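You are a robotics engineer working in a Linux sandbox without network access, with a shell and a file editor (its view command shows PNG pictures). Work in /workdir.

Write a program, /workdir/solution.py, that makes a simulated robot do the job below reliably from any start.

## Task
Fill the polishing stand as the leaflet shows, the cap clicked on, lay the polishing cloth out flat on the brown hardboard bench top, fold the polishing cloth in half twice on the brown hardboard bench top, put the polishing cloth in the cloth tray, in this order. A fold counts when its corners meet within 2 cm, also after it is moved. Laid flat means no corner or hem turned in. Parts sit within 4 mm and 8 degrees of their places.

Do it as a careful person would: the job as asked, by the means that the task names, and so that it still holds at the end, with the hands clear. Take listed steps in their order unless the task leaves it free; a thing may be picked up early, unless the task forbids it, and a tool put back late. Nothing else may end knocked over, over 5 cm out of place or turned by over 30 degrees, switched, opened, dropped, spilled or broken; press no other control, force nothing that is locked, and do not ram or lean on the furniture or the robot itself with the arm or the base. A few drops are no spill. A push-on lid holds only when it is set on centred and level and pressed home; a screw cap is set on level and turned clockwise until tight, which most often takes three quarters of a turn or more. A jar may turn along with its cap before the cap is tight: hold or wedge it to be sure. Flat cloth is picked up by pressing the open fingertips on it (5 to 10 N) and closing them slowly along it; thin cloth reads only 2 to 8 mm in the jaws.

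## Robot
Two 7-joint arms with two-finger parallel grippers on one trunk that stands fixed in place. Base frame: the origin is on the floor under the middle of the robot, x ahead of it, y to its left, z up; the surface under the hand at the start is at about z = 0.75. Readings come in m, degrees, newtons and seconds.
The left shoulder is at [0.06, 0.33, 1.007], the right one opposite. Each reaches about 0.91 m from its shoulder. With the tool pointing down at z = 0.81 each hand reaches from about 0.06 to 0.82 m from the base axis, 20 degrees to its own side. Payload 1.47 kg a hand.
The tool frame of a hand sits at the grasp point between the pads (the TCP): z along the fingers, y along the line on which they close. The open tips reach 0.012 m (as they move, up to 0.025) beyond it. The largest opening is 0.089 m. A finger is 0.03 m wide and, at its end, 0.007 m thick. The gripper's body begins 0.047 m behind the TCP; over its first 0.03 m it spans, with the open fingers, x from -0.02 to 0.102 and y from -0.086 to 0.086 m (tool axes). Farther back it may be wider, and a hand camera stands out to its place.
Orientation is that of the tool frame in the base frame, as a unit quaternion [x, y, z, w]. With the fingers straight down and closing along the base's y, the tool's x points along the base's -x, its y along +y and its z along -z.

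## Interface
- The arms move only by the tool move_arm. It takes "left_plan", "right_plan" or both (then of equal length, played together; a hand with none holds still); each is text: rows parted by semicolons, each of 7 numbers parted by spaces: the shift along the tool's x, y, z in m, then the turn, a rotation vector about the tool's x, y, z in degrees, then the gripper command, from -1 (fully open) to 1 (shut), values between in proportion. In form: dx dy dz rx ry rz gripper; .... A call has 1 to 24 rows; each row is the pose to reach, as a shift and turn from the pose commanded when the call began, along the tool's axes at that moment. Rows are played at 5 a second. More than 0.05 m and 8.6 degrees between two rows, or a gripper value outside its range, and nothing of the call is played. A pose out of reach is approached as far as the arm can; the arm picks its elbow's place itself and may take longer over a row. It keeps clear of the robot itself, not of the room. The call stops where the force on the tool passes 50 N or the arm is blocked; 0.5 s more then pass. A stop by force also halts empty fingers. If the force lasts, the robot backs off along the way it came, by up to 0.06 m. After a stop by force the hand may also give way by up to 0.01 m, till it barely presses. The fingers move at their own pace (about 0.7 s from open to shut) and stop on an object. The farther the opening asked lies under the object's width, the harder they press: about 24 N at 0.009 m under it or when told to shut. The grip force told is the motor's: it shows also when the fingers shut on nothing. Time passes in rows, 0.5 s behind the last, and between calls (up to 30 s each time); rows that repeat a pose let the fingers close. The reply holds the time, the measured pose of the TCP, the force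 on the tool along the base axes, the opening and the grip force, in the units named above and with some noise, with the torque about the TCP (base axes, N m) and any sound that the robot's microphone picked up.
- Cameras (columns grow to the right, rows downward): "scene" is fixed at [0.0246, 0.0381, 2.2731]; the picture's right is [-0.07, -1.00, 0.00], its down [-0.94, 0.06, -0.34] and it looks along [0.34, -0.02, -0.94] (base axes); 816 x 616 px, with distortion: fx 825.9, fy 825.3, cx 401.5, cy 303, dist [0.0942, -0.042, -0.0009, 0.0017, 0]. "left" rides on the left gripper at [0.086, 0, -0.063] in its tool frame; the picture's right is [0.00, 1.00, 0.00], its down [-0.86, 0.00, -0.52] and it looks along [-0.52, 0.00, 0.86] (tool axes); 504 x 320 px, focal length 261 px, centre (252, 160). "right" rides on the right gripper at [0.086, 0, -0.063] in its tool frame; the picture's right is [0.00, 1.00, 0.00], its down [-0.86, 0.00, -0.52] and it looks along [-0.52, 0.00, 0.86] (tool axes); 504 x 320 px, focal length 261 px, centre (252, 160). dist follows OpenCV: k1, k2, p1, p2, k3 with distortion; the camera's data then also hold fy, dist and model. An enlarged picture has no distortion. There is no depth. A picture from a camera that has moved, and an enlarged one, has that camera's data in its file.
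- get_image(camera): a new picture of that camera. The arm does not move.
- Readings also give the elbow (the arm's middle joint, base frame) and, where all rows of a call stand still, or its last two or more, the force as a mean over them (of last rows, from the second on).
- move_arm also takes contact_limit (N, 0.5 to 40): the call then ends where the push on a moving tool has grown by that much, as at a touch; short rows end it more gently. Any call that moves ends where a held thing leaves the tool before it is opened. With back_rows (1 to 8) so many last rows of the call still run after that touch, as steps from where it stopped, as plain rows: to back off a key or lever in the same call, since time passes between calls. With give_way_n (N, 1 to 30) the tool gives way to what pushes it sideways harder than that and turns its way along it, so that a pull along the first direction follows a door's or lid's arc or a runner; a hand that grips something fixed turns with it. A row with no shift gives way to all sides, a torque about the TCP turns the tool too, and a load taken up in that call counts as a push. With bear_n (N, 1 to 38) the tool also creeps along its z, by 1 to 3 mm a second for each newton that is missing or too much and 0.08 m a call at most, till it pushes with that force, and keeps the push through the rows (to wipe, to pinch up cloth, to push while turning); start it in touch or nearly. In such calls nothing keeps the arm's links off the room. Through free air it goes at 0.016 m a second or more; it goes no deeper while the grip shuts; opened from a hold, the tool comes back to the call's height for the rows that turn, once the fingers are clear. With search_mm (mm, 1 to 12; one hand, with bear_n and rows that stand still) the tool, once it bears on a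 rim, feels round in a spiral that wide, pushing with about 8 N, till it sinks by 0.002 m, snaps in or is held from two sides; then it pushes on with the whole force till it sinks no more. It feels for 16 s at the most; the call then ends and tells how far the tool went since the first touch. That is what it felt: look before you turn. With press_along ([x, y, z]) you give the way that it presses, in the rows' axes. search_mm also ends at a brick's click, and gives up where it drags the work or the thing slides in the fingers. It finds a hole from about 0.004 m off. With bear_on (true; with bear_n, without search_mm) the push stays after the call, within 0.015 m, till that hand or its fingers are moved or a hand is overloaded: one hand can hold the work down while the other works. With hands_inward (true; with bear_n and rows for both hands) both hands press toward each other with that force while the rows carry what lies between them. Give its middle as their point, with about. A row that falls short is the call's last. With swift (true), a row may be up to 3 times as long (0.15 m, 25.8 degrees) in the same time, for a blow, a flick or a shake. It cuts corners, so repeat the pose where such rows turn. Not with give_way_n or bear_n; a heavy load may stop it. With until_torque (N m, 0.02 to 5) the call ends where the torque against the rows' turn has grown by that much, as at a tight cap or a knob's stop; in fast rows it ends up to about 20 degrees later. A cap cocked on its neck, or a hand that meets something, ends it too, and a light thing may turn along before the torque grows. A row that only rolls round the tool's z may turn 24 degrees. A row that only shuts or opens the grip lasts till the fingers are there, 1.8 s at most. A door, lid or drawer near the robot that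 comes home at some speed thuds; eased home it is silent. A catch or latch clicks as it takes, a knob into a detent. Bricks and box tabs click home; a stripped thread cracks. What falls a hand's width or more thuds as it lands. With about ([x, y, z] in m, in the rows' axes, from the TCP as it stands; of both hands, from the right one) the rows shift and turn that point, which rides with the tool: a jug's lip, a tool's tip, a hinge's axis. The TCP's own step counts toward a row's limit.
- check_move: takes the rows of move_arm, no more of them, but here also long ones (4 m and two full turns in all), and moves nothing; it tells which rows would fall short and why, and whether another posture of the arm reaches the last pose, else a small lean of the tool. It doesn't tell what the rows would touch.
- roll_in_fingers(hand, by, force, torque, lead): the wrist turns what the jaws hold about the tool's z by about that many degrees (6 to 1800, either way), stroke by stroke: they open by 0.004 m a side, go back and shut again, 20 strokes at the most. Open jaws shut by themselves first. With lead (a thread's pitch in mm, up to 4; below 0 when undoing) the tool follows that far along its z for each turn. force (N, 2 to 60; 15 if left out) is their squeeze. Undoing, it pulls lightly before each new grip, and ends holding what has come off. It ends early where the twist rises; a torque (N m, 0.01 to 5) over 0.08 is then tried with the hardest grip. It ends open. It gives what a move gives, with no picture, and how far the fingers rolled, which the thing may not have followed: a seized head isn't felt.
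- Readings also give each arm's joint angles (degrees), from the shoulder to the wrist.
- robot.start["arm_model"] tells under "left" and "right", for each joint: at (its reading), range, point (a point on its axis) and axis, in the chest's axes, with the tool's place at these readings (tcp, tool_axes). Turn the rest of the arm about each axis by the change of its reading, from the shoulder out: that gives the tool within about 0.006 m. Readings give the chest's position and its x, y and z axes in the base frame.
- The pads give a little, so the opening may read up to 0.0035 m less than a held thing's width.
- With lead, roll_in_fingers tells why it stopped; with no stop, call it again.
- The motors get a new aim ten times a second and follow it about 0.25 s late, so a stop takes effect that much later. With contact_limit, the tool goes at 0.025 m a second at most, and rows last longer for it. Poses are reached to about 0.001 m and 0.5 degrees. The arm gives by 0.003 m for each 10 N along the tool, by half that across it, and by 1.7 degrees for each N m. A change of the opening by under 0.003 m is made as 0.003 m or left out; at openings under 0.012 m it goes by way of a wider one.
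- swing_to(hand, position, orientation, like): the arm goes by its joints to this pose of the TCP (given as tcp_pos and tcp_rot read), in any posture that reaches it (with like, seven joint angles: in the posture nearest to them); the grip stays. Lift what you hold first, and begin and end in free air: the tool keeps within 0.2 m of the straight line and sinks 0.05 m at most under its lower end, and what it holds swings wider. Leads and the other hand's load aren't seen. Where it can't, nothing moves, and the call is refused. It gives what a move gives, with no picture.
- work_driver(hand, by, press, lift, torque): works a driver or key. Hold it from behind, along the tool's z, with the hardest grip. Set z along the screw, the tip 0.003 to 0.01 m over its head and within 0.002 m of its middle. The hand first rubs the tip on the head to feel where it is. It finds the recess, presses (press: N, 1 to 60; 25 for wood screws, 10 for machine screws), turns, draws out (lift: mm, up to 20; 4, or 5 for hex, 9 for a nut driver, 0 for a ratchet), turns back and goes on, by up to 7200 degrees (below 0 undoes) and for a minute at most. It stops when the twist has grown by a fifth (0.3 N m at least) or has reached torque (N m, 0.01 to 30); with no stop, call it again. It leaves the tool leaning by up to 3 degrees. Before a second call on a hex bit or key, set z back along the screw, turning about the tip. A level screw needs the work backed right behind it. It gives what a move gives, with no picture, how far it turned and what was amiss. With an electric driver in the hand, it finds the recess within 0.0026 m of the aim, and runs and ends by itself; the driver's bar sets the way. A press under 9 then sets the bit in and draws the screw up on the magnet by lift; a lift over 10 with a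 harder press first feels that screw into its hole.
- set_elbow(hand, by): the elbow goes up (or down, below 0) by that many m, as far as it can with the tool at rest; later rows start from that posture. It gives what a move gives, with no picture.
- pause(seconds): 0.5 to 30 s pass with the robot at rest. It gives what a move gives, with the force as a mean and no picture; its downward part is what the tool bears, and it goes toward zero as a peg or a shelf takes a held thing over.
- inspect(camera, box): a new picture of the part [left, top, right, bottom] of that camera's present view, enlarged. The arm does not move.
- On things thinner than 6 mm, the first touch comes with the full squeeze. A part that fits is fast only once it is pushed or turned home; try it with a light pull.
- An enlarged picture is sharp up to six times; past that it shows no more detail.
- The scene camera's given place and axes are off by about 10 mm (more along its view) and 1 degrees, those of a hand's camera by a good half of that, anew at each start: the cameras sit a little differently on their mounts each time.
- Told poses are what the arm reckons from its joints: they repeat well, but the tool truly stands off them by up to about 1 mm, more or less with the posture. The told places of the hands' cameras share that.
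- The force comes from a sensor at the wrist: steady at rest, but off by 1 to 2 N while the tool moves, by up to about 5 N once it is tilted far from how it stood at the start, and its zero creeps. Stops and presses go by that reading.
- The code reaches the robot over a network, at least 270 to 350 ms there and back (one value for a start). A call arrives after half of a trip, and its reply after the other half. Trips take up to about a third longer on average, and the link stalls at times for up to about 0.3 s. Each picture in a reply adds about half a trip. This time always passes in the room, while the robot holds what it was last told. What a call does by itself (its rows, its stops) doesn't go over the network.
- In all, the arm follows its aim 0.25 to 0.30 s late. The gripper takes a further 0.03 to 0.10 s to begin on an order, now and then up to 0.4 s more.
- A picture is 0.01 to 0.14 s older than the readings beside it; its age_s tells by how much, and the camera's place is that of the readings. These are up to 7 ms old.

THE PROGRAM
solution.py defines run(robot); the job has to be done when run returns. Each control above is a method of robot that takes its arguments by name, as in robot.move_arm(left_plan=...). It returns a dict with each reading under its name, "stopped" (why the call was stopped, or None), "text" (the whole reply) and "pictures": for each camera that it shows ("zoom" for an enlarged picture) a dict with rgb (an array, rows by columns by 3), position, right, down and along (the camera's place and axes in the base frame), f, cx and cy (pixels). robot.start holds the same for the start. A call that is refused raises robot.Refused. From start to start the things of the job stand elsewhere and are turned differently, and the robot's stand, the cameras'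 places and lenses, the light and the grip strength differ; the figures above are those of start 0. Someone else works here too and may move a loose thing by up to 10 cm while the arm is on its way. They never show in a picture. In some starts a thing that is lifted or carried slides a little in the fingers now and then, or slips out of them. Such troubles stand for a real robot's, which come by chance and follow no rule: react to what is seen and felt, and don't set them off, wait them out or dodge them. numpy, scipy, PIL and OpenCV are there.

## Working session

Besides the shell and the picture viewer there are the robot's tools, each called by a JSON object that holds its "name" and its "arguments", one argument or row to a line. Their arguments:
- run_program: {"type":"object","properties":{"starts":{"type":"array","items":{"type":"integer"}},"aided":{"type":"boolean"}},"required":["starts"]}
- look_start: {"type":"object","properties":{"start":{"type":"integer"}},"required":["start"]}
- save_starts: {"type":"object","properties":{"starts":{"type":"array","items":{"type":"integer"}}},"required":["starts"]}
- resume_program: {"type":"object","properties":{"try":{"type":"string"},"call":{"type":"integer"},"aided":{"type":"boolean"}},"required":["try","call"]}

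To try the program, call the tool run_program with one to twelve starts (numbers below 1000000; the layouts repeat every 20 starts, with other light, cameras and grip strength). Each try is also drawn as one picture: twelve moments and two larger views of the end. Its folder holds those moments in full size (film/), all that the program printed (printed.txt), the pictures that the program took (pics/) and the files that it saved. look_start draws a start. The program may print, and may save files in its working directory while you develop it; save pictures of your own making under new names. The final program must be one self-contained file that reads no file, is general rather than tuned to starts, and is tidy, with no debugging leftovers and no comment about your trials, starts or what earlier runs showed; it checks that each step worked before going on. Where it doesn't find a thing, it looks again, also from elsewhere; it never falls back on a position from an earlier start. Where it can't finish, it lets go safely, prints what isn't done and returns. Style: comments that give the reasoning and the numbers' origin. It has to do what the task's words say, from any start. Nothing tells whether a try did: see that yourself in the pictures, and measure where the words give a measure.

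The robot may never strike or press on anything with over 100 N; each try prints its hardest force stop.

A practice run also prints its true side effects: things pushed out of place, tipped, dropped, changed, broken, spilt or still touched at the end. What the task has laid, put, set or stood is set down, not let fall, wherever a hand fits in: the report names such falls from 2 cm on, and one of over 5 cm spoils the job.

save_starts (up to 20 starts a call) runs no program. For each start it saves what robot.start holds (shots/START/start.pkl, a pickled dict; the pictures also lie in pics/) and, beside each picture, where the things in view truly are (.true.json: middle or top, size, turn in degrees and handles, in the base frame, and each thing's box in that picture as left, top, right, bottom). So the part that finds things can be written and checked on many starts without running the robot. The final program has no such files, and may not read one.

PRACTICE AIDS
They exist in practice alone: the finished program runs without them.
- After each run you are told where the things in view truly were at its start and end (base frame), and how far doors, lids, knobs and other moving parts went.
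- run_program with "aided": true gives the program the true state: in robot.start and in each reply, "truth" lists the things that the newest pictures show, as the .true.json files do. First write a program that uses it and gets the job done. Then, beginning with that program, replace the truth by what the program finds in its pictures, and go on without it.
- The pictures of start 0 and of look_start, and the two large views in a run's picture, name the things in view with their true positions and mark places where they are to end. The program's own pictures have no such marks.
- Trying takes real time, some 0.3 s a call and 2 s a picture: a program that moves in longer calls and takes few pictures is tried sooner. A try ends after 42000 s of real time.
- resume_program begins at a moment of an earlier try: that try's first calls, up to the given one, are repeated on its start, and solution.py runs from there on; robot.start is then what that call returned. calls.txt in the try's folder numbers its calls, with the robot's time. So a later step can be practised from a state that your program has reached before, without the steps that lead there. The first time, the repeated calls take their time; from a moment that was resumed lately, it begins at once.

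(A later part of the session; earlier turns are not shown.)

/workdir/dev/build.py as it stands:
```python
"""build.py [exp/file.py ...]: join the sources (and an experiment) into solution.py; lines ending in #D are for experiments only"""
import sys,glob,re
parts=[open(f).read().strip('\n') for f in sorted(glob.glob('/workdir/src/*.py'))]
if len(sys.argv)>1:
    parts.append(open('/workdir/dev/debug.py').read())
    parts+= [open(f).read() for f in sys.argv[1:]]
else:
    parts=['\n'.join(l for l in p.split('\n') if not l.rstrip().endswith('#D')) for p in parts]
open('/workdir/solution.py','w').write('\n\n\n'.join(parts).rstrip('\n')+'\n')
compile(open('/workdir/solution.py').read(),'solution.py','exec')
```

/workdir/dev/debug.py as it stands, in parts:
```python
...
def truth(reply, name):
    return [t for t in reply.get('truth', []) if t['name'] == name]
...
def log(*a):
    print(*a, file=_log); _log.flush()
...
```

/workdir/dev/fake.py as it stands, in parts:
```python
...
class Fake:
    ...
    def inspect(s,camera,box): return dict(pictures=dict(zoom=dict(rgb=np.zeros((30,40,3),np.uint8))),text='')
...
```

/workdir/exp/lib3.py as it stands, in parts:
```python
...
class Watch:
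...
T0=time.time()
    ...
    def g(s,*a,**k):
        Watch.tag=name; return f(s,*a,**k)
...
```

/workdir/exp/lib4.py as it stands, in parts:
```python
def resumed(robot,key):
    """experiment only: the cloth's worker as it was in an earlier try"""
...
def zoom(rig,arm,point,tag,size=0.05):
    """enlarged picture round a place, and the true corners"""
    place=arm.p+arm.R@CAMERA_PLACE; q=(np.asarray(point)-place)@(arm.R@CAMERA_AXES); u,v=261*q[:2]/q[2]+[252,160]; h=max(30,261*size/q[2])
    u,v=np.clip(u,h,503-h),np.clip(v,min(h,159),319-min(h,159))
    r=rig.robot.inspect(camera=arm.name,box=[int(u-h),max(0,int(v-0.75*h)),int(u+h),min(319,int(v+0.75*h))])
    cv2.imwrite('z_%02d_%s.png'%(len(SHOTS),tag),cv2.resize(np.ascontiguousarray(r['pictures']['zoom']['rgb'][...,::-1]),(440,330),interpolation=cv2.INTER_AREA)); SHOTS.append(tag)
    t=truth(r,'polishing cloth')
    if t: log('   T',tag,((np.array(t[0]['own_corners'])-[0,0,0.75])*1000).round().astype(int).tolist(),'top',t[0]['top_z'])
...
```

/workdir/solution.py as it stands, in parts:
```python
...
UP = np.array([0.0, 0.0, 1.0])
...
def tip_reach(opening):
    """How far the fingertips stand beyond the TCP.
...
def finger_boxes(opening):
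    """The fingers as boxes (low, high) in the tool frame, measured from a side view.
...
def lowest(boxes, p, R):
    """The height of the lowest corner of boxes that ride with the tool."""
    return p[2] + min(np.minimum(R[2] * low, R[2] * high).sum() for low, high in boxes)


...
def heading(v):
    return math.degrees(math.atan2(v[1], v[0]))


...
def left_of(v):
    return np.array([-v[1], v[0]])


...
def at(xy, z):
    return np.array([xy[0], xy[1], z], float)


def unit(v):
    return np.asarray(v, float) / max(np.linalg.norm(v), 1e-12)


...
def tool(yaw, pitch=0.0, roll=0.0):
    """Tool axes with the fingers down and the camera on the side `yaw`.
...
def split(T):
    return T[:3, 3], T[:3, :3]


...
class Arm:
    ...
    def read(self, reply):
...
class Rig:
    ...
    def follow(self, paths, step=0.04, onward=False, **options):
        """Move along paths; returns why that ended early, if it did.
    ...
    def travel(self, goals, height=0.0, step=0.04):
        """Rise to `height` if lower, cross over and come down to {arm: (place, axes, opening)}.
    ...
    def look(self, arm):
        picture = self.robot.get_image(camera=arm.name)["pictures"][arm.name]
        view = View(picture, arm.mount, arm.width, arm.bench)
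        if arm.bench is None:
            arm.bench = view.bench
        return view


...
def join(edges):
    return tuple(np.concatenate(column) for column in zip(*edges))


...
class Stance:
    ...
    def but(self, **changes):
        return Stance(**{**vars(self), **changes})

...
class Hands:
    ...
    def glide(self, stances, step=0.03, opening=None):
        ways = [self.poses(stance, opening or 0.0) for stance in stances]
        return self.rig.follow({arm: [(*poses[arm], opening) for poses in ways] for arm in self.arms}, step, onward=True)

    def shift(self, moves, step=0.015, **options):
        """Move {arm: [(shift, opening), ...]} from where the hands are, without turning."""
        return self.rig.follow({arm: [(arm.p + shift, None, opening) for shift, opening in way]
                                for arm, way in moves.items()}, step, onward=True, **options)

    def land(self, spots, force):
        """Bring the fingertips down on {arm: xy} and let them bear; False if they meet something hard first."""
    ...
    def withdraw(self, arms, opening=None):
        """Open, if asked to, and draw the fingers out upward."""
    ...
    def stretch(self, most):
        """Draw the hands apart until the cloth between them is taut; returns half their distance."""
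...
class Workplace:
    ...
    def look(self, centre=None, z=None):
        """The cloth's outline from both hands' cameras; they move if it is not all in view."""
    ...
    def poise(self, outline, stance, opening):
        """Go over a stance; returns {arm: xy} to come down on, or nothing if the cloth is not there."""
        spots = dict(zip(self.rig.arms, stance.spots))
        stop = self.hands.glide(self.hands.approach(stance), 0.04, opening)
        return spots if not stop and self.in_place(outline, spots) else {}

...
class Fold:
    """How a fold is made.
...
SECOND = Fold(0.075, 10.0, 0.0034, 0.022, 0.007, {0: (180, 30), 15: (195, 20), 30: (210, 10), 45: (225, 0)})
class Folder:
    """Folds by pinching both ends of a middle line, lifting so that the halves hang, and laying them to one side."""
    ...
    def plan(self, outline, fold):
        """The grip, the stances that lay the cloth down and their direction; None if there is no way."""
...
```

```bash
cd /workdir && cat src/72_flatten.py; sed -n 255,300p runs/018_start2/calls.txt | cut -c1-150
```

```text
# ----------------------------------------------------------------------------
# Laying the cloth out flat
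# ----------------------------------------------------------------------------

# A corner is pinched along its diagonal, so far in that the outer finger is wholly on the cloth.
CORNER_OPENING, CORNER_INSET = 0.055, 0.047
# Fingertips behind their last place and over the bench while they lay hanging cloth down. Its
# low hem touches first and is dragged for some centimetres, which draws the sheet straight.
LAY_OPEN = [(0.345, 0.27), (0.28, 0.235), (0.16, 0.14), (0.04, 0.045), (0.0, 0.022)]
HANG = 0.33             # fingertips over the bench when the cloth hangs free from two corners
NEARLY_OPEN = 0.78      # from this share of its area on, what is amiss lies along the hems


class Spreader:
    """Opens the heap by lifting, then combs out turned corners and pulls out pleats."""

    def __init__(self, place):
        self.place, self.hands, self.rig, self.z = place, place.hands, place.rig, place.z
        self.spoiled = []                  # places where a pinch has failed or has just let go

    def flatten(self):
        """Work on the cloth until it lies flat; returns its outline."""
        lifts, done = 0, []
        for _ in range(40):
            outline = self.place.look()
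            # After much tidying, a waviness that is too slight for a turned corner will do.
            if outline.is_flat(0.007 if len(done) < 5 else 0.011):
                return outline
            if self.place.beyond_tray(outline.points).min() < -0.02:
                self.gather(outline)
                continue
            if outline.share > NEARLY_OPEN and len(done) < 8 and self.tidy(outline, done):
                lifts, self.spoiled = 0, []
                continue
            lifts, done = lifts + 1, []
            if lifts % 6 and self.spread(outline):
                continue
            if np.linalg.norm(outline.middle - self.place.site) < 0.03 or not self.place.recentre(outline):
                self.gather(outline)
        raise Trouble("the cloth does not lie flat")

    # Lifting

    def doubt(self, corner):
        return corner.flaw + 3.0 * sum(np.linalg.norm(corner.xy - xy) < 0.05 for xy in self.spoiled)

    def pairs(self, outline):
        """Pairs of corners, anticlockwise, the likeliest ends of one hem first."""
        pairs = []
        for a, b in itertools.permutations(outline.corners, 2):
            chord, way = b.xy - a.xy, (b.way - a.way) % outline.length
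            if 0.1 < np.linalg.norm(chord) < SIDE + 0.013 and way < 0.42:
                between = [c.flaw for c in outline.corners if 0.03 < (c.way - a.way) % outline.length < way - 0.03]
                cost = (self.doubt(a) + self.doubt(b) + 1.5 * (2 - (a.after - b.before) @ unit(chord))
                        + 2 * max(0.0, 2.5 - min(between, default=9)) + 20 * max(0.0, way - SIDE - 0.02)
                        + 20 * max(0.0, 0.2 - way))
                pairs.append((cost, a, b))
        return sorted(pairs, key=lambda pair: pair[0])

    def corner_grips(self, arm, corner, end, angle):
        """A hand's ways to pinch a corner: cost, spot, yaw, pitch, and its yaw when the cloth is laid.

        `end` is the corner's inward direction then, and `angle` the turn from there back to now.
        """
        grips = []
        for deeper, turned, side in itertools.product((0.0, 0.02), (0, 25, -25), (90, -90)):
            xy, last = corner.xy + (CORNER_INSET + deeper) * corner.inward, wrap(end + side + turned)
            yaw = last + angle + wrap(heading(corner.inward) + side + turned - last - angle)
            pitch = self.hands.pitch_for(arm, xy, yaw, CORNER_OPENING)
            if pitch is not None:
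                grips.append((abs(turned) / 30 + 40 * deeper + abs(pitch) / 30 + abs(yaw - arm.azimuth(xy)) / 600,
                              xy, yaw, pitch, last))
        return sorted(grips, key=lambda grip: grip[0])[:3]

    def spread_plans(self, outline):
        """Ways to take two corners and lay the cloth down by them, with their costs.

        With `sense` 1 the hands end near the robot, with -1 far from it. They turn with the
        cloth so that the same face stays up: a corner that is rolled over ends up turned in.
        """
        for (cost, a, b), sense in itertools.product(self.pairs(outline)[:8], (1, -1)):
            corners = (a, b)[::sense]
            angle = Stance.on(corners[0].xy, corners[1].xy).angle
            if abs(angle) > 110:
                continue
            for left, right in itertools.product(*[
                    self.corner_grips(arm, corner, 90 - 90 * sense - 45 * sense * hand, angle)
                    for arm, corner, hand in zip(self.rig.arms, corners, (1, -1))]):
                costs, spots, yaws, pitches, ends = zip(left, right)
                # Turning far in the air tangles a heap, and toward the robot there is more room to drag it.
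                yield (cost + sum(costs) + (1 - outline.share) * (abs(angle) / 35 + 1.0 - sense),
                       Stance.on(*spots, yaws).but(pitches=pitches), ends, sense)

    def spread(self, outline):
        """Lift the cloth by two corners and lay it down by dragging; False if no two can be taken."""
        hands, place = self.hands, self.place
        for cost, grip, ends, sense in sorted(self.spread_plans(outline), key=lambda plan: plan[0])[:40]:
            last = Stance(place.site - sense * (SIDE / 2 - 0.033) * X, LAY_OPEN[-1][1], 0.0, 0.123, ends)
            start = place.run_up(last, -sense * X, LAY_OPEN[0][0])
            hang = last.but(middle=last.middle + sense * start * X, height=HANG, half=grip.half)
            lift = [grip.toward(hang, share).but(height=min(HANG, 0.08 + 0.4 * share)) for share in np.arange(1, 7) / 6]
            if hands.can_take(grip, CORNER_OPENING) and hands.allows(lift + [last]):
                break
        else:
            log("  no way to spread")  #D
            return False
        log("  spread cost %.1f sense %d angle %.0f" % (cost, sense, grip.angle), grip.yaws, ends, grip.pitches, *grip.spots)  #D
        if self.take_corners(outline, grip):
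            stop = hands.glide(lift)
            half = hands.stretch(0.275) if hands.hold() else last.half
            stop = hands.glide([last.but(middle=last.middle + sense * min(far, start) * X, height=height, half=half)
                                for far, height in LAY_OPEN])
            log("   laid", stop, *[arm.width for arm in self.rig.arms])  #D
            self.spoiled = [arm.tip[:2] for arm in self.rig.arms]
            self.release_corners({arm: unit(arm.R[:2, 1] * np.sign(arm.R[:2, 1] @ (side * Y - sense * X)))
                                  for arm, side in zip(self.rig.arms, (1, -1))})
        return True

    def take_corners(self, outline, grip):
        """Pinch with both hands and lift a little; an empty hand tries once more, further in."""
        hands, spots = self.hands, self.place.poise(outline, grip, CORNER_OPENING)
        holding = hands.pinch(spots) if spots else []
        if len(holding) == 1:
            arm = self.rig.other(holding[0])
            inward = arm.R[:2, 1] * np.sign(arm.R[:2, 1] @ (outline.middle - spots[arm]))
            hands.shift({arm: [(0.03 * UP, 0.02), (at(0.012 * inward, 0.03), 0.065)]})
            hands.pinch({arm: spots[arm] + 0.012 * inward})
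        if spots and hands.hold():
            hands.glide([grip.but(height=0.03), grip.but(height=0.08)], 0.02)
            if hands.hold():
                return True
            log("   lost on lifting", *[arm.width for arm in self.rig.arms])  #D
            hands.glide([grip.but(height=0.03)], 0.015)
        else:
            self.spoiled += [xy for arm, xy in spots.items() if arm.width <= ONE_LAYER]
        hands.withdraw(self.rig.arms, 0.045)
        return False

    def release_corners(self, outward):
        """Set the pinched corners down and iron the pleats out as the fingers open.

        Coming down inward makes the loose tips trail outward. Then the inner
        fingers stay, while the outer ones draw the corners flat.
        """
        hands = self.hands
        hands.shift({arm: [(at(-0.012 * out, self.z + 0.007 - lowest(finger_boxes(0.0), arm.p, arm.R)), None)]
                     for arm, out in outward.items()}, 0.008)
        self.rig.stay(outward, 4, onward=True, bear_n=SLIDE)
        moves = {}
        for arm, out in outward.items():
            far = next((far for far in np.arange(0.045, 0, -0.005)
                        if hands.room(arm.p + at(out * far, 0), arm.R, CORNER_OPENING) > 0.004
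                        and self.place.bench.margin(arm.tip[:2] + out * (far + 0.035)) > 0.005), 0.0)
            moves[arm] = ([(at(out * min(opening / 2, far), 0), opening) for opening in np.linspace(0, CORNER_OPENING, 8)[1:]]
                          + [(at(out * far, 0), None)])
        hands.shift(moves, 0.006, bear_n=SLIDE)
        hands.withdraw(list(outward))

    def gather(self, outline):
        """Lift the cloth by one corner and trail it over the bench, which shakes out folds and bares others."""
        hands, place = self.hands, self.place
        options = []
        for corner, arm, side, deeper in itertools.product(outline.corners, self.rig.arms, (90, -90, 45, -45), (0, 0.03)):
            xy, yaw = corner.xy + (CORNER_INSET + deeper) * corner.inward, heading(corner.inward) + side
            yaw = arm.azimuth(xy) + wrap(yaw - arm.azimuth(xy))
            options.append((self.doubt(corner) + (abs(side) < 90) + 75 * deeper + abs(yaw - arm.azimuth(xy)) / 300
                            + 2 * np.linalg.norm(xy - arm.shoulder), arm, xy, yaw))
        options += [(99, arm, outline.middle, yaw) for arm in self.rig.arms for yaw in (0, 45, -45, 90, -90)]
        for _, arm, xy, yaw in sorted(options, key=lambda option: option[0]):
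            pitch = hands.pitch_for(arm, xy, yaw, 0.065)
            if pitch is not None:
                break
        else:
            raise Trouble("the cloth is out of reach")
        log("  gather", arm.name, xy, yaw, pitch)  #D
        self.rig.park(self.rig.other(arm))
        self.rig.travel({arm: (*arm.leaning(at(xy, self.z + POISED), tool(yaw, pitch), 0.065), 0.065)},
                        self.z + CROSSING + 0.02)
        self.spoiled.append(xy)
        if place.in_place(outline, {arm: xy}) and hands.pinch({arm: xy}):
            site, end = place.site, place.site - 0.13 * X
            way = [(xy, 0.1), ((xy + site) / 2, 0.3), (site + 0.1 * X, 0.44), (site + 0.12 * X, 0.33),
                   (site, 0.15), (end + 0.02 * X, 0.04), (end, 0.02)]
            self.rig.follow({arm: [(*arm.leaning(at(spot, self.z + height), tool(yaw * max(0, 1 - k / 2))), None)
                                   for k, (spot, height) in enumerate(way)]}, 0.03, onward=True)
            self.spoiled = [end]
        hands.withdraw([arm], 0.05)

    # Tidying

    def tidy(self, outline, done):
        """Pull if all corners lie bare, else comb. `done` lists (turn or None for a pull, share before)."""
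        spin = wrap(heading(outline.box[1] - outline.box[0]), 90)
        gaps = {quarter: outline.gap(spin + 45 + 90 * quarter) for quarter in range(4)}     # from far left, anticlockwise
        turns = [by for by, _ in done if by is not None]
        futile = bool(done) and outline.share < done[-1][1] + 0.012
        pulled = [by is None for by, _ in done[-2:]]
        log("  tidy gaps", [round(1000 * gap) for gap in gaps.values()], "futile", futile)  #D
        if max(gaps.values()) == 0 and not (futile and pulled == [True, True]) and self.pull(outline):
            done.append((None, outline.share))
            return True
        # The worst corner is brought to the front; a hem that is turned in shows only as a lack of length.
        _, _, length, width = outline.axes(X)
        worst = max(gaps, key=gaps.get)
        by = {0: 90, 3: -90}.get(worst, 0) if gaps[worst] else 0 if length < width else 90
        if by == 0 and turns[-1:] == [0] and (futile or len(turns) > 1 and turns[-2] == 0):
            by = 90 if gaps[0] >= gaps[3] else -90
        if by and not gaps[worst]:
            by = next((last for last in turns[::-1] if last), by)
        done.append((by, outline.share))
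        return self.comb(outline, by - spin, max(gaps[worst], (SIDE - min(length, width)) / 1.4))

    def comb(self, outline, by, gap):
        """Turn the cloth, slide its near hem out over the bench's edge, and draw it back.

        What was folded under drops open out there, and the edge strokes it out on the way back.
        """
        place, edge = self.place, self.place.edge
        middle, _, length, _ = outline.axes(direction(-by))
        # A corner's flap reaches 1.4 times the gap that it leaves under the hem.
        overhang = float(np.clip(1.4 * gap + 0.03, 0.055, 0.085))
        # The cloth turns where its corners keep farthest from the stand and the tray.
        pivot = max((np.array([edge + 0.16, y]) for y in place.site[1] + np.arange(-0.05, 0.055, 0.005)),
                    key=lambda xy: min(place.fixtures.query(xy)[0], 0.235) - 0.01 * abs(xy[1] - place.site[1]))
        turning = [(pivot, by * share) for share in np.linspace(0, 1, 5)] if abs(by) > 20 else []
        out = np.array([edge + length / 2 - overhang, pivot[1]])
        back = np.array([edge + 0.035 + SIDE - length / 2, place.site[1]])
        log("  comb by %.0f overhang %.0f" % (by, 1000 * overhang))  #D
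        return place.steer(outline, middle, turning + [(out, by), (out, by), (back, by)])

    def pull(self, outline):
        """Press the two corners of the shorter diagonal down and slide them to where a flat square has them."""
        hands, quad, middle = self.hands, outline.quad, outline.quad.mean(axis=0)
        spin = heading(sum(spun(corner - middle, -90 * k) for k, corner in enumerate(quad)))
        goals = np.array([middle + (SIDE / math.sqrt(2) + 0.004) * direction(spin + 90 * k) for k in range(4)])
        first = int(outline.diagonals.argmin())
        ends = sorted((first, first + 2), key=lambda k: -quad[k][1])
        start = Stance.on(*[quad[k] + 0.03 * unit(middle - quad[k]) for k in ends])
        end = Stance.on(*[goals[k] + 0.03 * unit(middle - quad[k]) for k in ends])
        if self.place.bench.margin(start.spots + end.spots) < 0.02:
            return False
        for yaws in itertools.product((0, 45, -45, 90, -90), repeat=2):
            if hands.allows([end.but(yaws=yaws)]) and hands.can_take(start.but(yaws=yaws)):
                break
        else:
            return False
        log("  pull", *[(1000 * (goals[k] - quad[k])).round() for k in ends])  #D
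        spots = self.place.poise(outline, start.but(yaws=yaws), 0.0)
        if spots and hands.land(spots, SLIDE):
            hands.slide([end.but(yaws=yaws)], 0.006)
        hands.withdraw(self.rig.arms)
        return True
255 550.6 s move_arm
256 556.2 s move_arm
257 556.6 s get_image
258 557.1 s get_image
259 560.6 s move_arm
260 560.9 s get_image
261 563.4 s move_arm
262 565.5 s move_arm
263 571.2 s move_arm
264 573.1 s move_arm
265 575.9 s move_arm
266 576.3 s get_image
267 576.8 s get_image
268 582.1 s move_arm
269 582.5 s get_image
270 585.0 s move_arm
271 587.6 s move_arm
272 593.2 s move_arm
273 595.3 s move_arm
274 597.8 s move_arm
275 599.1 s move_arm
276 604.8 s move_arm
277 606.6 s move_arm
278 608.9 s move_arm
279 610.8 s move_arm
280 615.1 s move_arm
281 615.5 s get_image
282 616.0 s get_image
283 620.2 s move_arm
284 620.6 s get_image
285 623.1 s move_arm
286 625.2 s move_arm
287 629.3 s move_arm
288 631.4 s move_arm
289 634.4 s move_arm
290 634.8 s get_image
291 635.3 s get_image
292 640.9 s move_arm
293 641.3 s get_image
294 643.8 s move_arm
295 645.9 s move_arm
296 649.4 s move_arm
297 651.5 s move_arm
298 654.0 s move_arm
299 659.8 s move_arm
300 661.7 s move_arm
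```

```bash
cd /workdir && cat > exp/r5.py <<'E'
def pop_variant():
    L=open('/workdir/dev/queue.txt').read().strip().split('\n'); open('/workdir/dev/queue.txt','w').write('\n'.join(L[1:])+'\n'); log('VARIANT',L[0]); return eval('dict(%s)'%L[0])
def rel(rig,tag,C0,arm):
    r=rig.robot.inspect(camera='scene',box=[250,100,560,450]); t=truth(r,'polishing cloth')
    if t:
        C=np.array(t[0]['own_corners']); log('   D',tag,((C-C0)*1000).round().astype(int).tolist(),'top %.0f'%(1000*t[0]['top_z']-750),'w %.1f %.1f'%(1000*rig.left.width,1000*rig.right.width),'r=%.1f'%((time.time()-T0)/60))
def run(robot):
    import traceback
    global SECOND
    try:
        v=pop_variant(); g=v.get
        c=resumed(robot,g('key','018_2')); rig=c.rig; L,R=rig.arms; h=c.hands; z=c.z
        o=c.look(); C0=Watch.C
        fold=SECOND=Fold(g('opening',0.075),g('force',10.0),0,g('inset',0.022),g('bias',0.007),{0:(180,0)})
        grip,lay,toward=Folder(c).plan(o,fold)
        skew=np.array(g('skew',(0,0))); grip=grip.but(yaws=grip.yaws+skew); lay=[s.but(yaws=s.yaws+skew) for s in lay]
        spots=c.poise(o,grip,fold.opening); h.land(spots,fold.force)
        Z=lambda tag:zoom(rig,L,L.tip+0.015*UP+0.015*at(Y,0),tag,0.04) if g('zoom',1) else None
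        for ws in g('close',[np.linspace(fold.opening,0,7)[1:]]):
            rig.follow({a:[(None,None,w) for w in ws] for a in rig.arms},onward=True,bear_n=fold.force)
            rel(rig,'closed',C0,L); Z('closed')
        h.glide([grip.but(height=0.04)],0.012); rel(rig,'40',C0,L); Z('40')
        h.glide([grip.but(height=0.17)],0.015); rel(rig,'170',C0,L)
        if g('lay',1):
            half=h.stretch(2*grip.half+0.008)
            h.glide([s.but(half=half) for s in lay],0.018)
            h.shift({a:[(at(0.015*toward,0.002),0.03),(at(0.03*toward,0.004),None),(at(0.06*toward,0.004),None)] for a in rig.arms},0.01)
            h.withdraw(rig.arms); o=c.look(); log('RESULT %.0f'%(1000*spatial.distance.pdist(Watch.C).max()))
    except Exception:
        log(traceback.format_exc())
    log('wall',time.time()-T0)
E
cat > dev/queue.txt <<'E'
close=[(0.065,0.055,0.045),(0.035,0.025),(0.012,0,0)]
E
python3 dev/build.py exp/lib3.py exp/lib4.py exp/r5.py && python3 -c "import ast;ast.parse(open('solution.py').read())"; cat dev/res.sh dev/last.sh; sed -n '/LOOK fold/,+12p' runs/018_start2/log.txt | head -24 | cut -c1-200
```

```text
#!/bin/bash
# res.sh cols scale : logs and montage of the newest batch
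cd /workdir; n=$(ls runs | tail -1 | cut -d_ -f1); D=$(ls -d runs/${n}_*)
for d in $D; do echo "== $d $(tail -1 $d/calls.txt)"; cut -c1-${4:-220} $d/log.txt; done
python3 dev/mont.py v/a.png ${1:-3} ${2:-1} $(for d in $D; do ls $d/pics/*.png | grep -v 000_ | grep -E "${3:-.}"; done); date
#!/bin/bash
# last.sh [cols] [dir]: log and pictures of the newest try
d=${2:-$(ls -d /workdir/runs/* | tail -1)}; echo $d; cut -c1-220 $d/log.txt | grep -v "^\['stopped\|^tray \["
python3 - $d ${1:-4} <<'Q'
import sys,glob,cv2,numpy as np
sys.path.insert(0,'/workdir/dev'); from mont import mont
F=sorted(glob.glob(sys.argv[1]+'/z_*.png'))+sorted(glob.glob(sys.argv[1]+'/top_*.png'))
I=[cv2.imread(f) for f in F]; I=[cv2.resize(i,(int(i.shape[1]*270/i.shape[0]),270),interpolation=cv2.INTER_AREA) for i in I]
if F: mont(I,'/tmp/m.png',int(sys.argv[2]),1.0,[f.split('/')[-1][:-4] for f in F])
Q
LOOK fold t=615 n=282 r=38 area 0.525 sides 158 308 161 323 diag 359 348 box 162 325 wav 13 whole True flat False flaws 1.2 2.7 0.7 1.2
  TRUE open 0.52 top 19 sides 310 14 313 10 diag 321 302 at [[83, 158, 3], [77, -152, 3], [69, -163, 1], [77, 150, 1]]
  turn by 91 True
  steer by 91 angle -45 half 0.09 [-45. -45.] [-0.0006 -0.035 ]
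   differs 0.00 0.02
   slid None [1.7 1.2 3.3] [-1.1 -0.7  2.7]
LOOK turn2 t=634 n=291 r=39 area 0.522 sides 322 155 306 162 diag 344 359 box 324 162 wav 15 whole True flat False flaws 1.2 0.7 2.1 1.4
  TRUE open 0.52 top 16 sides 308 13 310 10 diag 320 299 at [[-155, 85, 3], [153, 72, 3], [164, 65, 1], [-146, 81, 1]]
  fold angle 1 to 0 start 0.230 [ 91.4961 -88.5039] [-3. -3.] [0.4374 0.1147] [ 0.4405 -0.0031]
   differs 0.01 0.00
   landed l h 2.5 F 10 r h 2.1 F 11
   pinch l w 14.8 r w 5.6
   lifted 0.0148 0.0043
LOOK fold t=670 n=305 r=44 area 0.283 sides 154 176 155 149 diag 215 233 box 194 175 wav 37 whole True flat False flaws 2.5 1.0 2.1 1.2 0.7
  TRUE open 0.3 top 37 sides 20 64 25 58 diag 70 46 at [[74, 76, 1], [62, 60, 4], [106, 14, 2], [81, 18, 1]]
  turn by 106 False
   differs 0.00 0.00
   swivelled left None [0.3 0.8 5.2]
LOOK turn1 t=693 n=315 r=45 area 0.290 sides 156 150 153 178 diag 216 234 box 179 193 wav 37 whole True flat False flaws 1.2 2.3 2.4 2.2 1.1
  TRUE open 0.3 top 37 sides 20 65 25 58 diag 69 47 at [[-94, 52, 1], [-76, 43, 4], [-42, 98, 2], [-40, 73, 1]]
   differs 0.01 0.00
  scoop h -0.0 w 3.6
LOOK stow t=716 n=327 r=46 area 0.280 sides 156 154 154 178 diag 220 233 box 176 192 wav 37 whole True flat False flaws 1.3 2.2 1.4 2.2 0.9
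  TRUE open 0.29 top 39 sides 29 71 25 60 diag 70 52 at [[-93, 52, 1], [-71, 34, 4], [-40, 98, 2], [-37, 73, 1]]
```

{"name": "resume_program", "arguments": {
  "try": "018_start2",
  "call": 291,
  "aided": true
}}

```text
start 2: the program ran to its end; ended at 683 s after 28 calls; force stops 0; side effects: none; picture: runs/021_start2/film.png
truly, at the start (base frame, m): compound bar middle [0.384, 0.306, 0.78], turned 156.0 degrees; compound bar middle [0.293, 0.133, 0.78], turned -13.0 degrees; compound bar middle [0.417, 0.435, 0.78], turned -173.0 degrees; compound bar middle [0.439, 0.339, 0.78], turned 47.0 degrees; felt wheel middle [0.284, 0.351, 0.76], turned 2.0 degrees; felt wheel middle [0.262, 0.441, 0.76], turned 70.0 degrees; felt wheel middle [0.357, 0.238, 0.76], turned 174.0 degrees; felt wheel middle [0.421, 0.231, 0.76], turned 72.0 degrees; alloy polish middle [0.274, 0.597, 0.795], turned 76.0 degrees; polish cap middle [0.362, 0.391, 0.758], turned -22.0 degrees; polishing cloth middle [0.411, 0.026, 0.769], its own corners [[0.511, 0.065, 0.751], [0.498, -0.041, 0.751], [0.397, -0.094, 0.751], [0.267, 0.09, 0.751]], 34% lying open; brown hardboard bench top top [0.6, 0.06, 0.75], turned -90.0 degrees; polish tray top [0.493, -0.309, 0.754], turned -114.0 degrees; cloth tray middle [0.493, -0.309, 0.765], turned -114.0 degrees; polishing stand middle [0.535, 0.395, 0.769], turned -90.0 degrees; leaflet middle [0.741, 0.331, 0.883], turned -96.0 degrees
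truly, at the end (base frame, m): compound bar middle [0.572, 0.489, 0.788], turned 178.0 degrees; compound bar middle [0.571, 0.446, 0.788], turned 179.0 degrees; compound bar middle [0.57, 0.404, 0.788], turned -92.0 degrees; compound bar middle [0.569, 0.363, 0.788], turned 179.0 degrees; felt wheel middle [0.505, 0.482, 0.768], turned 10.0 degrees; felt wheel middle [0.5, 0.319, 0.768], turned 88.0 degrees; felt wheel middle [0.505, 0.428, 0.768], turned -173.0 degrees; felt wheel middle [0.503, 0.374, 0.768], turned 127.0 degrees; alloy polish middle [0.565, 0.313, 0.803], turned -35.0 degrees; polish cap middle [0.565, 0.313, 0.844], turned -35.0 degrees; polishing cloth middle [0.425, 0.043, 0.757], its own corners [[0.508, 0.119, 0.751], [0.488, 0.104, 0.755], [0.525, 0.04, 0.757], [0.507, 0.067, 0.751]], 30% lying open; brown hardboard bench top top [0.6, 0.06, 0.75], turned -90.0 degrees; polish tray top [0.493, -0.309, 0.754], turned -114.0 degrees; cloth tray middle [0.493, -0.309, 0.765], turned -114.0 degrees; polishing stand middle [0.538, 0.399, 0.769], turned -92.0 degrees
```

```bash
cd /workdir && bash dev/last.sh 4
```

```text
/workdir/runs/021_start2
VARIANT close=[(0.065,0.055,0.045),(0.035,0.025),(0.012,0,0)]
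LOOK heap t=637 n=3 r=32 area 0.522 sides 322 153 309 162 diag 347 359 box 324 163 wav 13 whole True flat False flaws 1.4 0.8 2.1 1.2
  TRUE open 0.52 top 16 sides 308 13 310 10 diag 320 299 at [[-156, 85, 3], [152, 72, 3], [163, 65, 1], [-147, 81, 1]]
  fold angle 1 to 0 start 0.230 [ 90.7987 -89.2013] [-3. -3.] [0.4387 0.1134] [ 0.4404 -0.003 ]
   differs 0.01 0.00
   D closed [[14, -3, 0], [-14, 2, 0], [-13, 3, 0], [13, -2, 0]] top 25 w 45.2 45.5 r=32.9
   T closed [[294, 137, 3], [574, 129, 3], [586, 123, 1], [302, 134, 1]] top 0.775
   D closed [[25, -2, -1], [-23, 0, 0], [-22, 1, 0], [25, -1, 0]] top 26 w 24.8 25.2 r=33.5
   T closed [[305, 138, 2], [565, 127, 3], [577, 121, 1], [314, 135, 1]] top 0.776
   D closed [[28, -8, 0], [-27, -5, 1], [-25, -3, 0], [25, -7, 0]] top 28 w 15.1 4.3 r=34.4
   T closed [[308, 132, 3], [561, 122, 4], [574, 117, 1], [314, 129, 1]] top 0.778
   D 40 [[24, -7, -1], [-40, -10, 0], [-37, -9, 0], [21, -6, 0]] top 55 w 14.8 4.3 r=34.9
   T 40 [[304, 133, 2], [548, 117, 3], [562, 111, 1], [310, 130, 1]] top 0.805
   D 170 [[133, -16, 27], [-140, -9, 51], [-169, -64, 6], [118, -52, 8]] top 191 w 14.8 4.3 r=35.7
   taut at 116 pull 3.7 w 14.8 4.3
LOOK again t=682 n=28 r=38 area 0.287 sides 166 161 156 152 diag 223 226 box 189 168 wav 27 whole True flat False flaws 1.8 1.6 1.5 0.9
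  TRUE open 0.3 top 37 sides 25 74 33 52 diag 81 42 at [[84, 72, 1], [64, 57, 5], [101, -7, 7], [83, 20, 1]]
RESULT 81
wall 2276.596389055252
```

View /tmp/m.png

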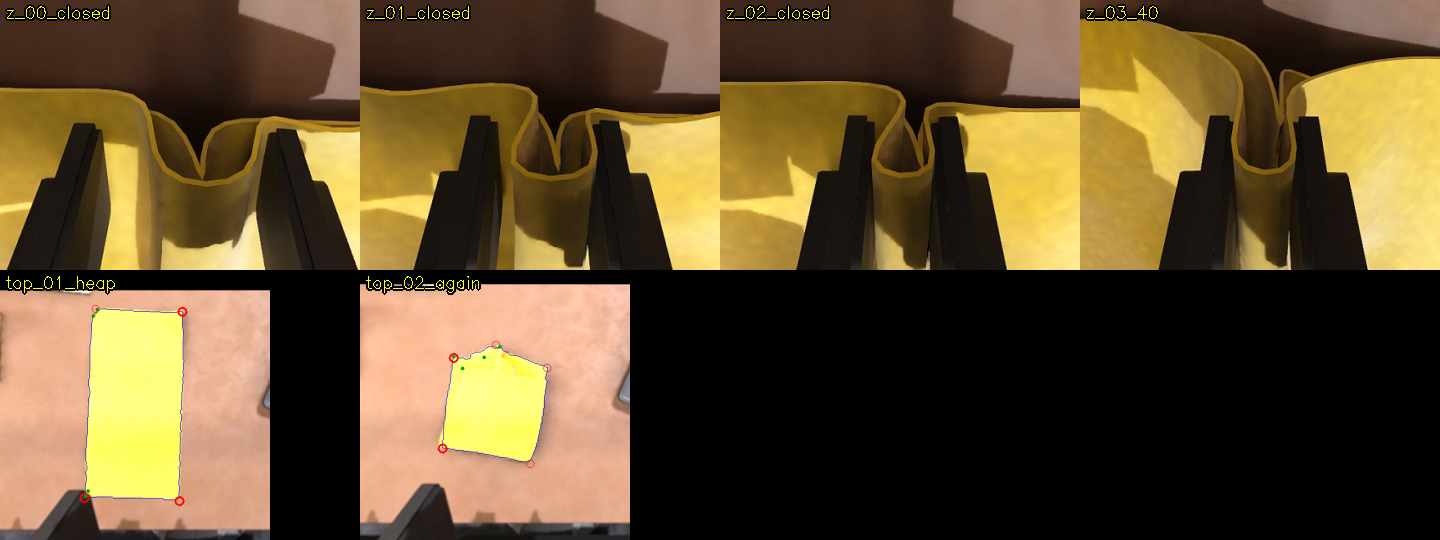

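```bash
cd /workdir && cat > exp/r6.py <<'E'
exec(open('/workdir/exp/r5.py').read().split('def run')[0])
def run(robot):
    import traceback
    try:
        v=pop_variant(); g=v.get
        c=resumed(robot,g('key','018_2')); rig=c.rig; L,R=rig.arms; h=c.hands; z=c.z
        W=lambda:'%.1f'%(1000*L.width)
        def cloth():
            r=rig.robot.inspect(camera='left',box=[0,0,503,319]); return np.array(truth(r,'polishing cloth')[0]['own_corners'])
        C=cloth(); first=True
        def put(xy,height,yaw,w,roll=0,pitch=-3,step=0.012):
            Rm=tool(yaw,pitch,roll); p=at(xy,z+height)-tip_reach(w)*Rm[:,2]; p[2]+=z+height-lowest(finger_boxes(w),p,Rm); return p,Rm,w
        for t in g('trials'):
            t=dict(zip(('w','F','dx','skew','breakers'),t)); w=t['w']/1000; F=t['F']
            u=unit(C[1,:2]-C[0,:2]); n=left_of(u); mid=(C[0,:2]+C[1,:2])/2
            xy=mid+t['dx']/1000*u-g('inset',0.022)*n; yaw=heading(n)+t['skew']
            if first: rig.travel({L:put(xy,0.06,yaw,w)},z+0.15,0.048); first=False
            else: rig.follow({L:[put(xy,0.03,yaw,w)]},0.02,onward=True)
            h.land({L:xy},F)
            shut=lambda a,b,k,F=F:rig.follow({L:[(None,None,x) for x in np.linspace(a,b,k+1)[1:]]},onward=True,bear_n=F)
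            shut(w,0,6); out=[W()]; zoom(rig,L,L.tip+0.015*UP+0.015*at(Y,0),'w%d_dx%d_s%d_%s'%(t['w'],t['dx'],t['skew'],W()),0.035)
            for b in t['breakers'].split():
                if L.width<0.008: break
                k,a=b[0],float(b[1:] or 0)
                if k=='r':   # reopen, roll, shut
                    rig.follow({L:[put(xy,0.001,yaw,0.022),put(xy,0.001,yaw,0.022,a),(None,None,0.012),(None,None,0.0),(None,None,0.0)]},0.006,onward=True)
                if k=='y':
                    rig.follow({L:[put(xy,0.001,yaw,0.024),put(xy,0.001,yaw+a,0.024),(None,None,0.012),(None,None,0.0),(None,None,0.0)]},0.006,onward=True)
                if k=='s':
                    q=xy+a/1000*u; rig.follow({L:[put(xy,0.004,yaw,0.022),put(q,0.004,yaw,0.022),(None,None,0.012),(None,None,0.0),(None,None,0.0)]},0.006,onward=True)
                if k=='o':
                    shut(0.015,a/1000,2); shut(a/1000,0,3)
                out.append(b+':'+W()); zoom(rig,L,L.tip+0.015*UP+0.015*at(Y,0),out[-1],0.035)
                if k!='o': rig.follow({L:[(*put(xy,0.001,yaw,L.width)[:2],None)]},0.006,onward=True)
            log('TRIAL',t,'->',*out,'r=%.1f'%((time.time()-T0)/60))
            shut(0,w+0.004,6,7); h.shift({L:[(0.03*UP,None)]}); C=cloth(); log('   C',((C-[0,0,0.75])*1000).round().astype(int).tolist())
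    except Exception:
        log(traceback.format_exc())
    log('wall',time.time()-T0)
E
cat > dev/queue.txt <<'E'
trials=[(50,10,0,0,'o25 r25 y25'),(50,10,7,0,'r25 y25 s6'),(36,10,0,0,'y25 r25'),(36,10,7,0,'s6 r25 y25'),(75,10,0,0,'r-25 y25'),(75,10,7,0,'y25 r25'),(62,10,0,20,'r25'),(62,10,7,20,'r25')]
E
python3 dev/build.py exp/lib3.py exp/lib4.py exp/r6.py && python3 -c "import ast;ast.parse(open('solution.py').read())"
```

```text
(no output)
```

{"name": "resume_program", "arguments": {
  "try": "018_start2",
  "call": 291,
  "aided": true
}}

```text
start 2: the program ran to its end; ended at 791 s after 66 calls; force stops 0; side effects: none; picture: runs/022_start2/film.png
truly, at the start (base frame, m): compound bar middle [0.384, 0.306, 0.78], turned 156.0 degrees; compound bar middle [0.293, 0.133, 0.78], turned -13.0 degrees; compound bar middle [0.417, 0.435, 0.78], turned -173.0 degrees; compound bar middle [0.439, 0.339, 0.78], turned 47.0 degrees; felt wheel middle [0.284, 0.351, 0.76], turned 2.0 degrees; felt wheel middle [0.262, 0.441, 0.76], turned 70.0 degrees; felt wheel middle [0.357, 0.238, 0.76], turned 174.0 degrees; felt wheel middle [0.421, 0.231, 0.76], turned 72.0 degrees; alloy polish middle [0.274, 0.597, 0.795], turned 76.0 degrees; polish cap middle [0.362, 0.391, 0.758], turned -22.0 degrees; polishing cloth middle [0.411, 0.026, 0.769], its own corners [[0.511, 0.065, 0.751], [0.498, -0.041, 0.751], [0.397, -0.094, 0.751], [0.267, 0.09, 0.751]], 34% lying open; brown hardboard bench top top [0.6, 0.06, 0.75], turned -90.0 degrees; polish tray top [0.493, -0.309, 0.754], turned -114.0 degrees; cloth tray middle [0.493, -0.309, 0.765], turned -114.0 degrees; polishing stand middle [0.535, 0.395, 0.769], turned -90.0 degrees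; leaflet middle [0.741, 0.331, 0.883], turned -96.0 degrees
truly, at the end (base frame, m): compound bar middle [0.572, 0.489, 0.788], turned 178.0 degrees; compound bar middle [0.571, 0.446, 0.788], turned 179.0 degrees; compound bar middle [0.57, 0.404, 0.788], turned -92.0 degrees; compound bar middle [0.569, 0.363, 0.788], turned 179.0 degrees; felt wheel middle [0.505, 0.482, 0.768], turned 10.0 degrees; felt wheel middle [0.5, 0.319, 0.768], turned 88.0 degrees; felt wheel middle [0.505, 0.428, 0.768], turned -173.0 degrees; felt wheel middle [0.503, 0.374, 0.768], turned 127.0 degrees; alloy polish middle [0.565, 0.313, 0.803], turned -35.0 degrees; polish cap middle [0.565, 0.313, 0.844], turned -35.0 degrees; polishing cloth middle [0.443, 0.071, 0.754], its own corners [[0.312, 0.171, 0.752], [0.562, 0.143, 0.751], [0.603, 0.119, 0.751], [0.316, 0.168, 0.751]], 49% lying open; brown hardboard bench top top [0.6, 0.06, 0.75], turned -90.0 degrees; polish tray top [0.493, -0.309, 0.754], turned -114.0 degrees; polishing stand middle [0.538, 0.399, 0.769], turned -92.0 degrees; leaflet middle [0.741, 0.331, 0.883], turned -96.0 degrees; cloth tray middle [0.493, -0.309, 0.765], turned -114.0 degrees
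```

```bash
cd /workdir && bash dev/last.sh 5 | grep -v '   T '
```

```text
/workdir/runs/022_start2
VARIANT trials=[(50,10,0,0,'o25 r25 y25'),(50,10,7,0,'r25 y25 s6'),(36,10,0,0,'y25 r25'),(36,10,7,0,'s6 r25 y25'),(75,10,0,0,'r-25 y25'),(75,10,7,0,'y25 r25'),(62,10,0,20,'r25'),(62,10,7,20,'r25')]
TRIAL {'w': 50, 'F': 10, 'dx': 0, 'skew': 0, 'breakers': 'o25 r25 y25'} -> 2.3 r=1.1
   C [[292, 146, 3], [570, 138, 2], [599, 121, 1], [288, 135, 1]]
TRIAL {'w': 50, 'F': 10, 'dx': 7, 'skew': 0, 'breakers': 'r25 y25 s6'} -> 2.3 r=3.0
   C [[299, 153, 3], [575, 135, 2], [604, 118, 1], [301, 147, 1]]
TRIAL {'w': 36, 'F': 10, 'dx': 0, 'skew': 0, 'breakers': 'y25 r25'} -> 3.2 r=5.5
   C [[297, 153, 3], [570, 140, 2], [600, 122, 1], [297, 147, 1]]
TRIAL {'w': 36, 'F': 10, 'dx': 7, 'skew': 0, 'breakers': 's6 r25 y25'} -> 4.3 r=7.8
   C [[303, 155, 3], [572, 140, 2], [602, 121, 1], [297, 147, 1]]
TRIAL {'w': 75, 'F': 10, 'dx': 0, 'skew': 0, 'breakers': 'r-25 y25'} -> 4.9 r=10.0
   STOP call 40 stopped in row 2 (left hand): the held thing left the tool; the commanded pose is now the measured one
   C [[295, 155, 3], [563, 144, 1], [604, 120, 1], [295, 151, 1]]
TRIAL {'w': 75, 'F': 10, 'dx': 7, 'skew': 0, 'breakers': 'y25 r25'} -> 4.9 r=12.3
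   C [[304, 162, 3], [564, 143, 1], [607, 115, 1], [305, 158, 1]]
TRIAL {'w': 62, 'F': 10, 'dx': 0, 'skew': 20, 'breakers': 'r25'} -> 4.0 r=14.0
   C [[310, 167, 2], [553, 147, 1], [593, 125, 1], [314, 164, 1]]
TRIAL {'w': 62, 'F': 10, 'dx': 7, 'skew': 20, 'breakers': 'r25'} -> 4.0 r=17.1
   C [[312, 171, 2], [562, 143, 1], [603, 119, 1], [316, 168, 1]]
wall 1094.8297538757324
```

View /tmp/m.png

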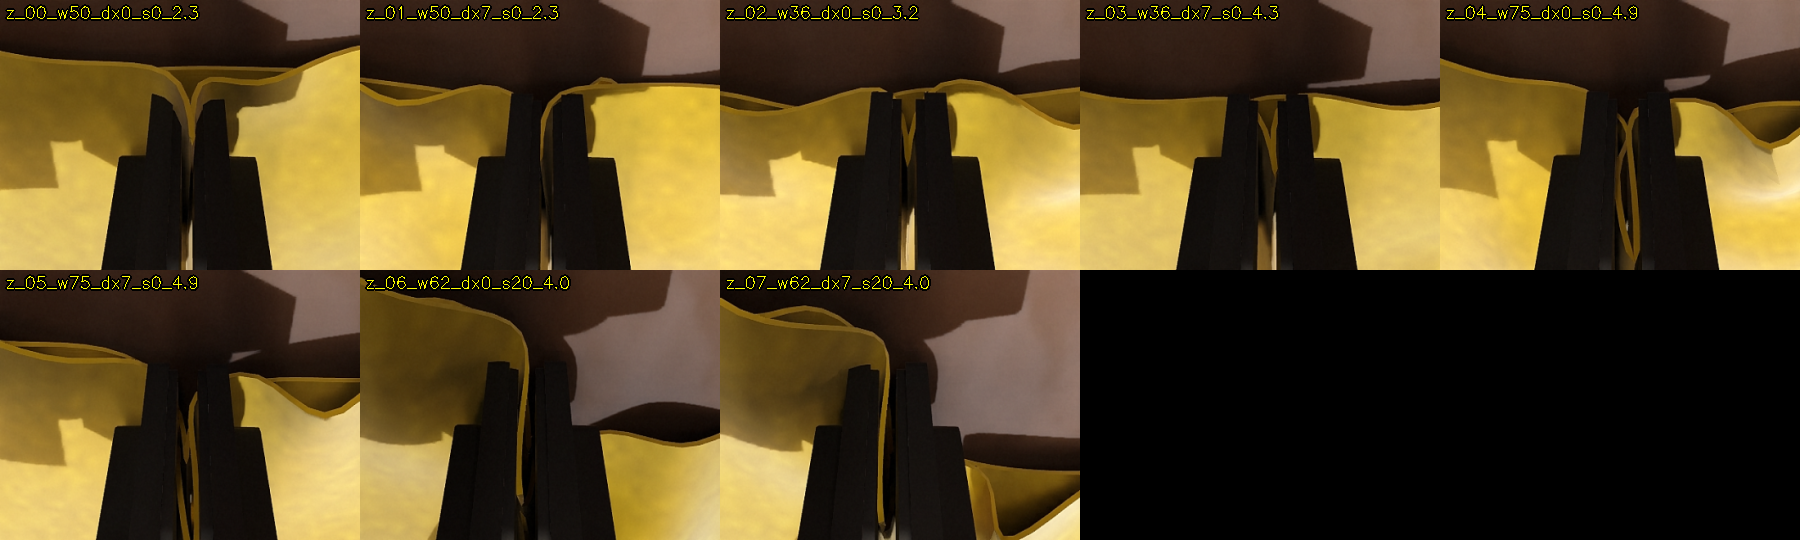

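```bash
cd /workdir && python3 - <<'E'
s=open('exp/r5.py').read()
a=s.index("        spots=c.poise"); b=s.index("        h.glide([grip.but(height=0.04)]")
s=s[:a]+'''        spots=c.poise(o,grip,fold.opening)
        Z=lambda tag:zoom(rig,L,L.tip+0.015*UP+0.015*at(Y,0),tag,0.04) if g('zoom',1) else None
        A={'l':L,'r':R}; ws=np.linspace(fold.opening,0,g('rows',6)+1)[1:]
        for word in g('order','LR lr').split():
            arms=[A[k] for k in word.lower()]
            if word.isupper(): h.land({a:spots[a] for a in arms},fold.force)
            else:
                rig.follow({a:[(None,None,w) for w in ws] for a in arms},onward=True,bear_n=fold.force)
                rel(rig,word,C0,L); Z(word)
        if L.width>0.008 and not g('anyway',0): return log('STRUT')
'''+s[b:]
open('exp/r5.py','w').write(s)
E
cat > dev/queue.txt <<'E'
order='L l R r'
order='LR l r'
E
python3 dev/build.py exp/lib3.py exp/lib4.py exp/r5.py && python3 -c "import ast;ast.parse(open('solution.py').read())"
```

```text
(no output)
```

{"name": "resume_program", "arguments": {
  "try": "018_start2",
  "call": 291,
  "aided": true
}}

```text
start 2: the program ran to its end; ended at 663 s after 15 calls; force stops 0; side effects: polish cloth is still touched; picture: runs/023_start2/film.png
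truly, at the start (base frame, m): compound bar middle [0.384, 0.306, 0.78], turned 156.0 degrees; compound bar middle [0.293, 0.133, 0.78], turned -13.0 degrees; compound bar middle [0.417, 0.435, 0.78], turned -173.0 degrees; compound bar middle [0.439, 0.339, 0.78], turned 47.0 degrees; felt wheel middle [0.284, 0.351, 0.76], turned 2.0 degrees; felt wheel middle [0.262, 0.441, 0.76], turned 70.0 degrees; felt wheel middle [0.357, 0.238, 0.76], turned 174.0 degrees; felt wheel middle [0.421, 0.231, 0.76], turned 72.0 degrees; alloy polish middle [0.274, 0.597, 0.795], turned 76.0 degrees; polish cap middle [0.362, 0.391, 0.758], turned -22.0 degrees; polishing cloth middle [0.411, 0.026, 0.769], its own corners [[0.511, 0.065, 0.751], [0.498, -0.041, 0.751], [0.397, -0.094, 0.751], [0.267, 0.09, 0.751]], 34% lying open; brown hardboard bench top top [0.6, 0.06, 0.75], turned -90.0 degrees; polish tray top [0.493, -0.309, 0.754], turned -114.0 degrees; cloth tray middle [0.493, -0.309, 0.765], turned -114.0 degrees; polishing stand middle [0.535, 0.395, 0.769], turned -90.0 degrees; leaflet middle [0.741, 0.331, 0.883], turned -96.0 degrees
truly, at the end (base frame, m): compound bar middle [0.572, 0.489, 0.788], turned 178.0 degrees; compound bar middle [0.571, 0.446, 0.788], turned 179.0 degrees; compound bar middle [0.57, 0.404, 0.788], turned -92.0 degrees; compound bar middle [0.569, 0.363, 0.788], turned 179.0 degrees; felt wheel middle [0.505, 0.482, 0.768], turned 10.0 degrees; felt wheel middle [0.5, 0.319, 0.768], turned 88.0 degrees; felt wheel middle [0.505, 0.428, 0.768], turned -173.0 degrees; felt wheel middle [0.503, 0.374, 0.768], turned 127.0 degrees; alloy polish middle [0.565, 0.313, 0.803], turned -35.0 degrees; polish cap middle [0.565, 0.313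, 0.844], turned -35.0 degrees; polishing cloth middle [0.442, 0.055, 0.755], its own corners [[0.311, 0.125, 0.752], [0.557, 0.124, 0.754], [0.575, 0.115, 0.751], [0.317, 0.123, 0.751]], 41% lying open; brown hardboard bench top top [0.6, 0.06, 0.75], turned -90.0 degrees; polishing stand middle [0.538, 0.399, 0.769], turned -92.0 degrees; cloth tray middle [0.493, -0.309, 0.765], turned -114.0 degrees; leaflet middle [0.741, 0.331, 0.883], turned -96.0 degrees
```

{"name": "resume_program", "arguments": {
  "try": "018_start2",
  "call": 291,
  "aided": true
}}

```text
start 2: the program ran to its end; ended at 659 s after 13 calls; force stops 0; side effects: polish cloth is still touched; picture: runs/024_start2/film.png
truly, at the start (base frame, m): compound bar middle [0.384, 0.306, 0.78], turned 156.0 degrees; compound bar middle [0.293, 0.133, 0.78], turned -13.0 degrees; compound bar middle [0.417, 0.435, 0.78], turned -173.0 degrees; compound bar middle [0.439, 0.339, 0.78], turned 47.0 degrees; felt wheel middle [0.284, 0.351, 0.76], turned 2.0 degrees; felt wheel middle [0.262, 0.441, 0.76], turned 70.0 degrees; felt wheel middle [0.357, 0.238, 0.76], turned 174.0 degrees; felt wheel middle [0.421, 0.231, 0.76], turned 72.0 degrees; alloy polish middle [0.274, 0.597, 0.795], turned 76.0 degrees; polish cap middle [0.362, 0.391, 0.758], turned -22.0 degrees; polishing cloth middle [0.411, 0.026, 0.769], its own corners [[0.511, 0.065, 0.751], [0.498, -0.041, 0.751], [0.397, -0.094, 0.751], [0.267, 0.09, 0.751]], 34% lying open; brown hardboard bench top top [0.6, 0.06, 0.75], turned -90.0 degrees; polish tray top [0.493, -0.309, 0.754], turned -114.0 degrees; cloth tray middle [0.493, -0.309, 0.765], turned -114.0 degrees; polishing stand middle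 [0.535, 0.395, 0.769], turned -90.0 degrees; leaflet middle [0.741, 0.331, 0.883], turned -96.0 degrees
truly, at the end (base frame, m): compound bar middle [0.572, 0.489, 0.788], turned 178.0 degrees; compound bar middle [0.571, 0.446, 0.788], turned 179.0 degrees; compound bar middle [0.57, 0.404, 0.788], turned -92.0 degrees; compound bar middle [0.569, 0.363, 0.788], turned 179.0 degrees; felt wheel middle [0.505, 0.482, 0.768], turned 10.0 degrees; felt wheel middle [0.5, 0.319, 0.768], turned 88.0 degrees; felt wheel middle [0.505, 0.428, 0.768], turned -173.0 degrees; felt wheel middle [0.503, 0.374, 0.768], turned 127.0 degrees; alloy polish middle [0.565, 0.313, 0.803], turned -35.0 degrees; polish cap middle [0.565, 0.313, 0.844], turned -35.0 degrees; polishing cloth middle [0.439, 0.056, 0.754], its own corners [[0.309, 0.133, 0.752], [0.558, 0.123, 0.754], [0.575, 0.119, 0.751], [0.317, 0.131, 0.751]], 42% lying open; brown hardboard bench top top [0.6, 0.06, 0.75], turned -90.0 degrees; polishing stand middle [0.538, 0.399, 0.769], turned -92.0 degrees; cloth tray middle [0.493, -0.309, 0.765], turned -114.0 degrees; leaflet middle [0.741, 0.331, 0.883], turned -96.0 degrees
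```

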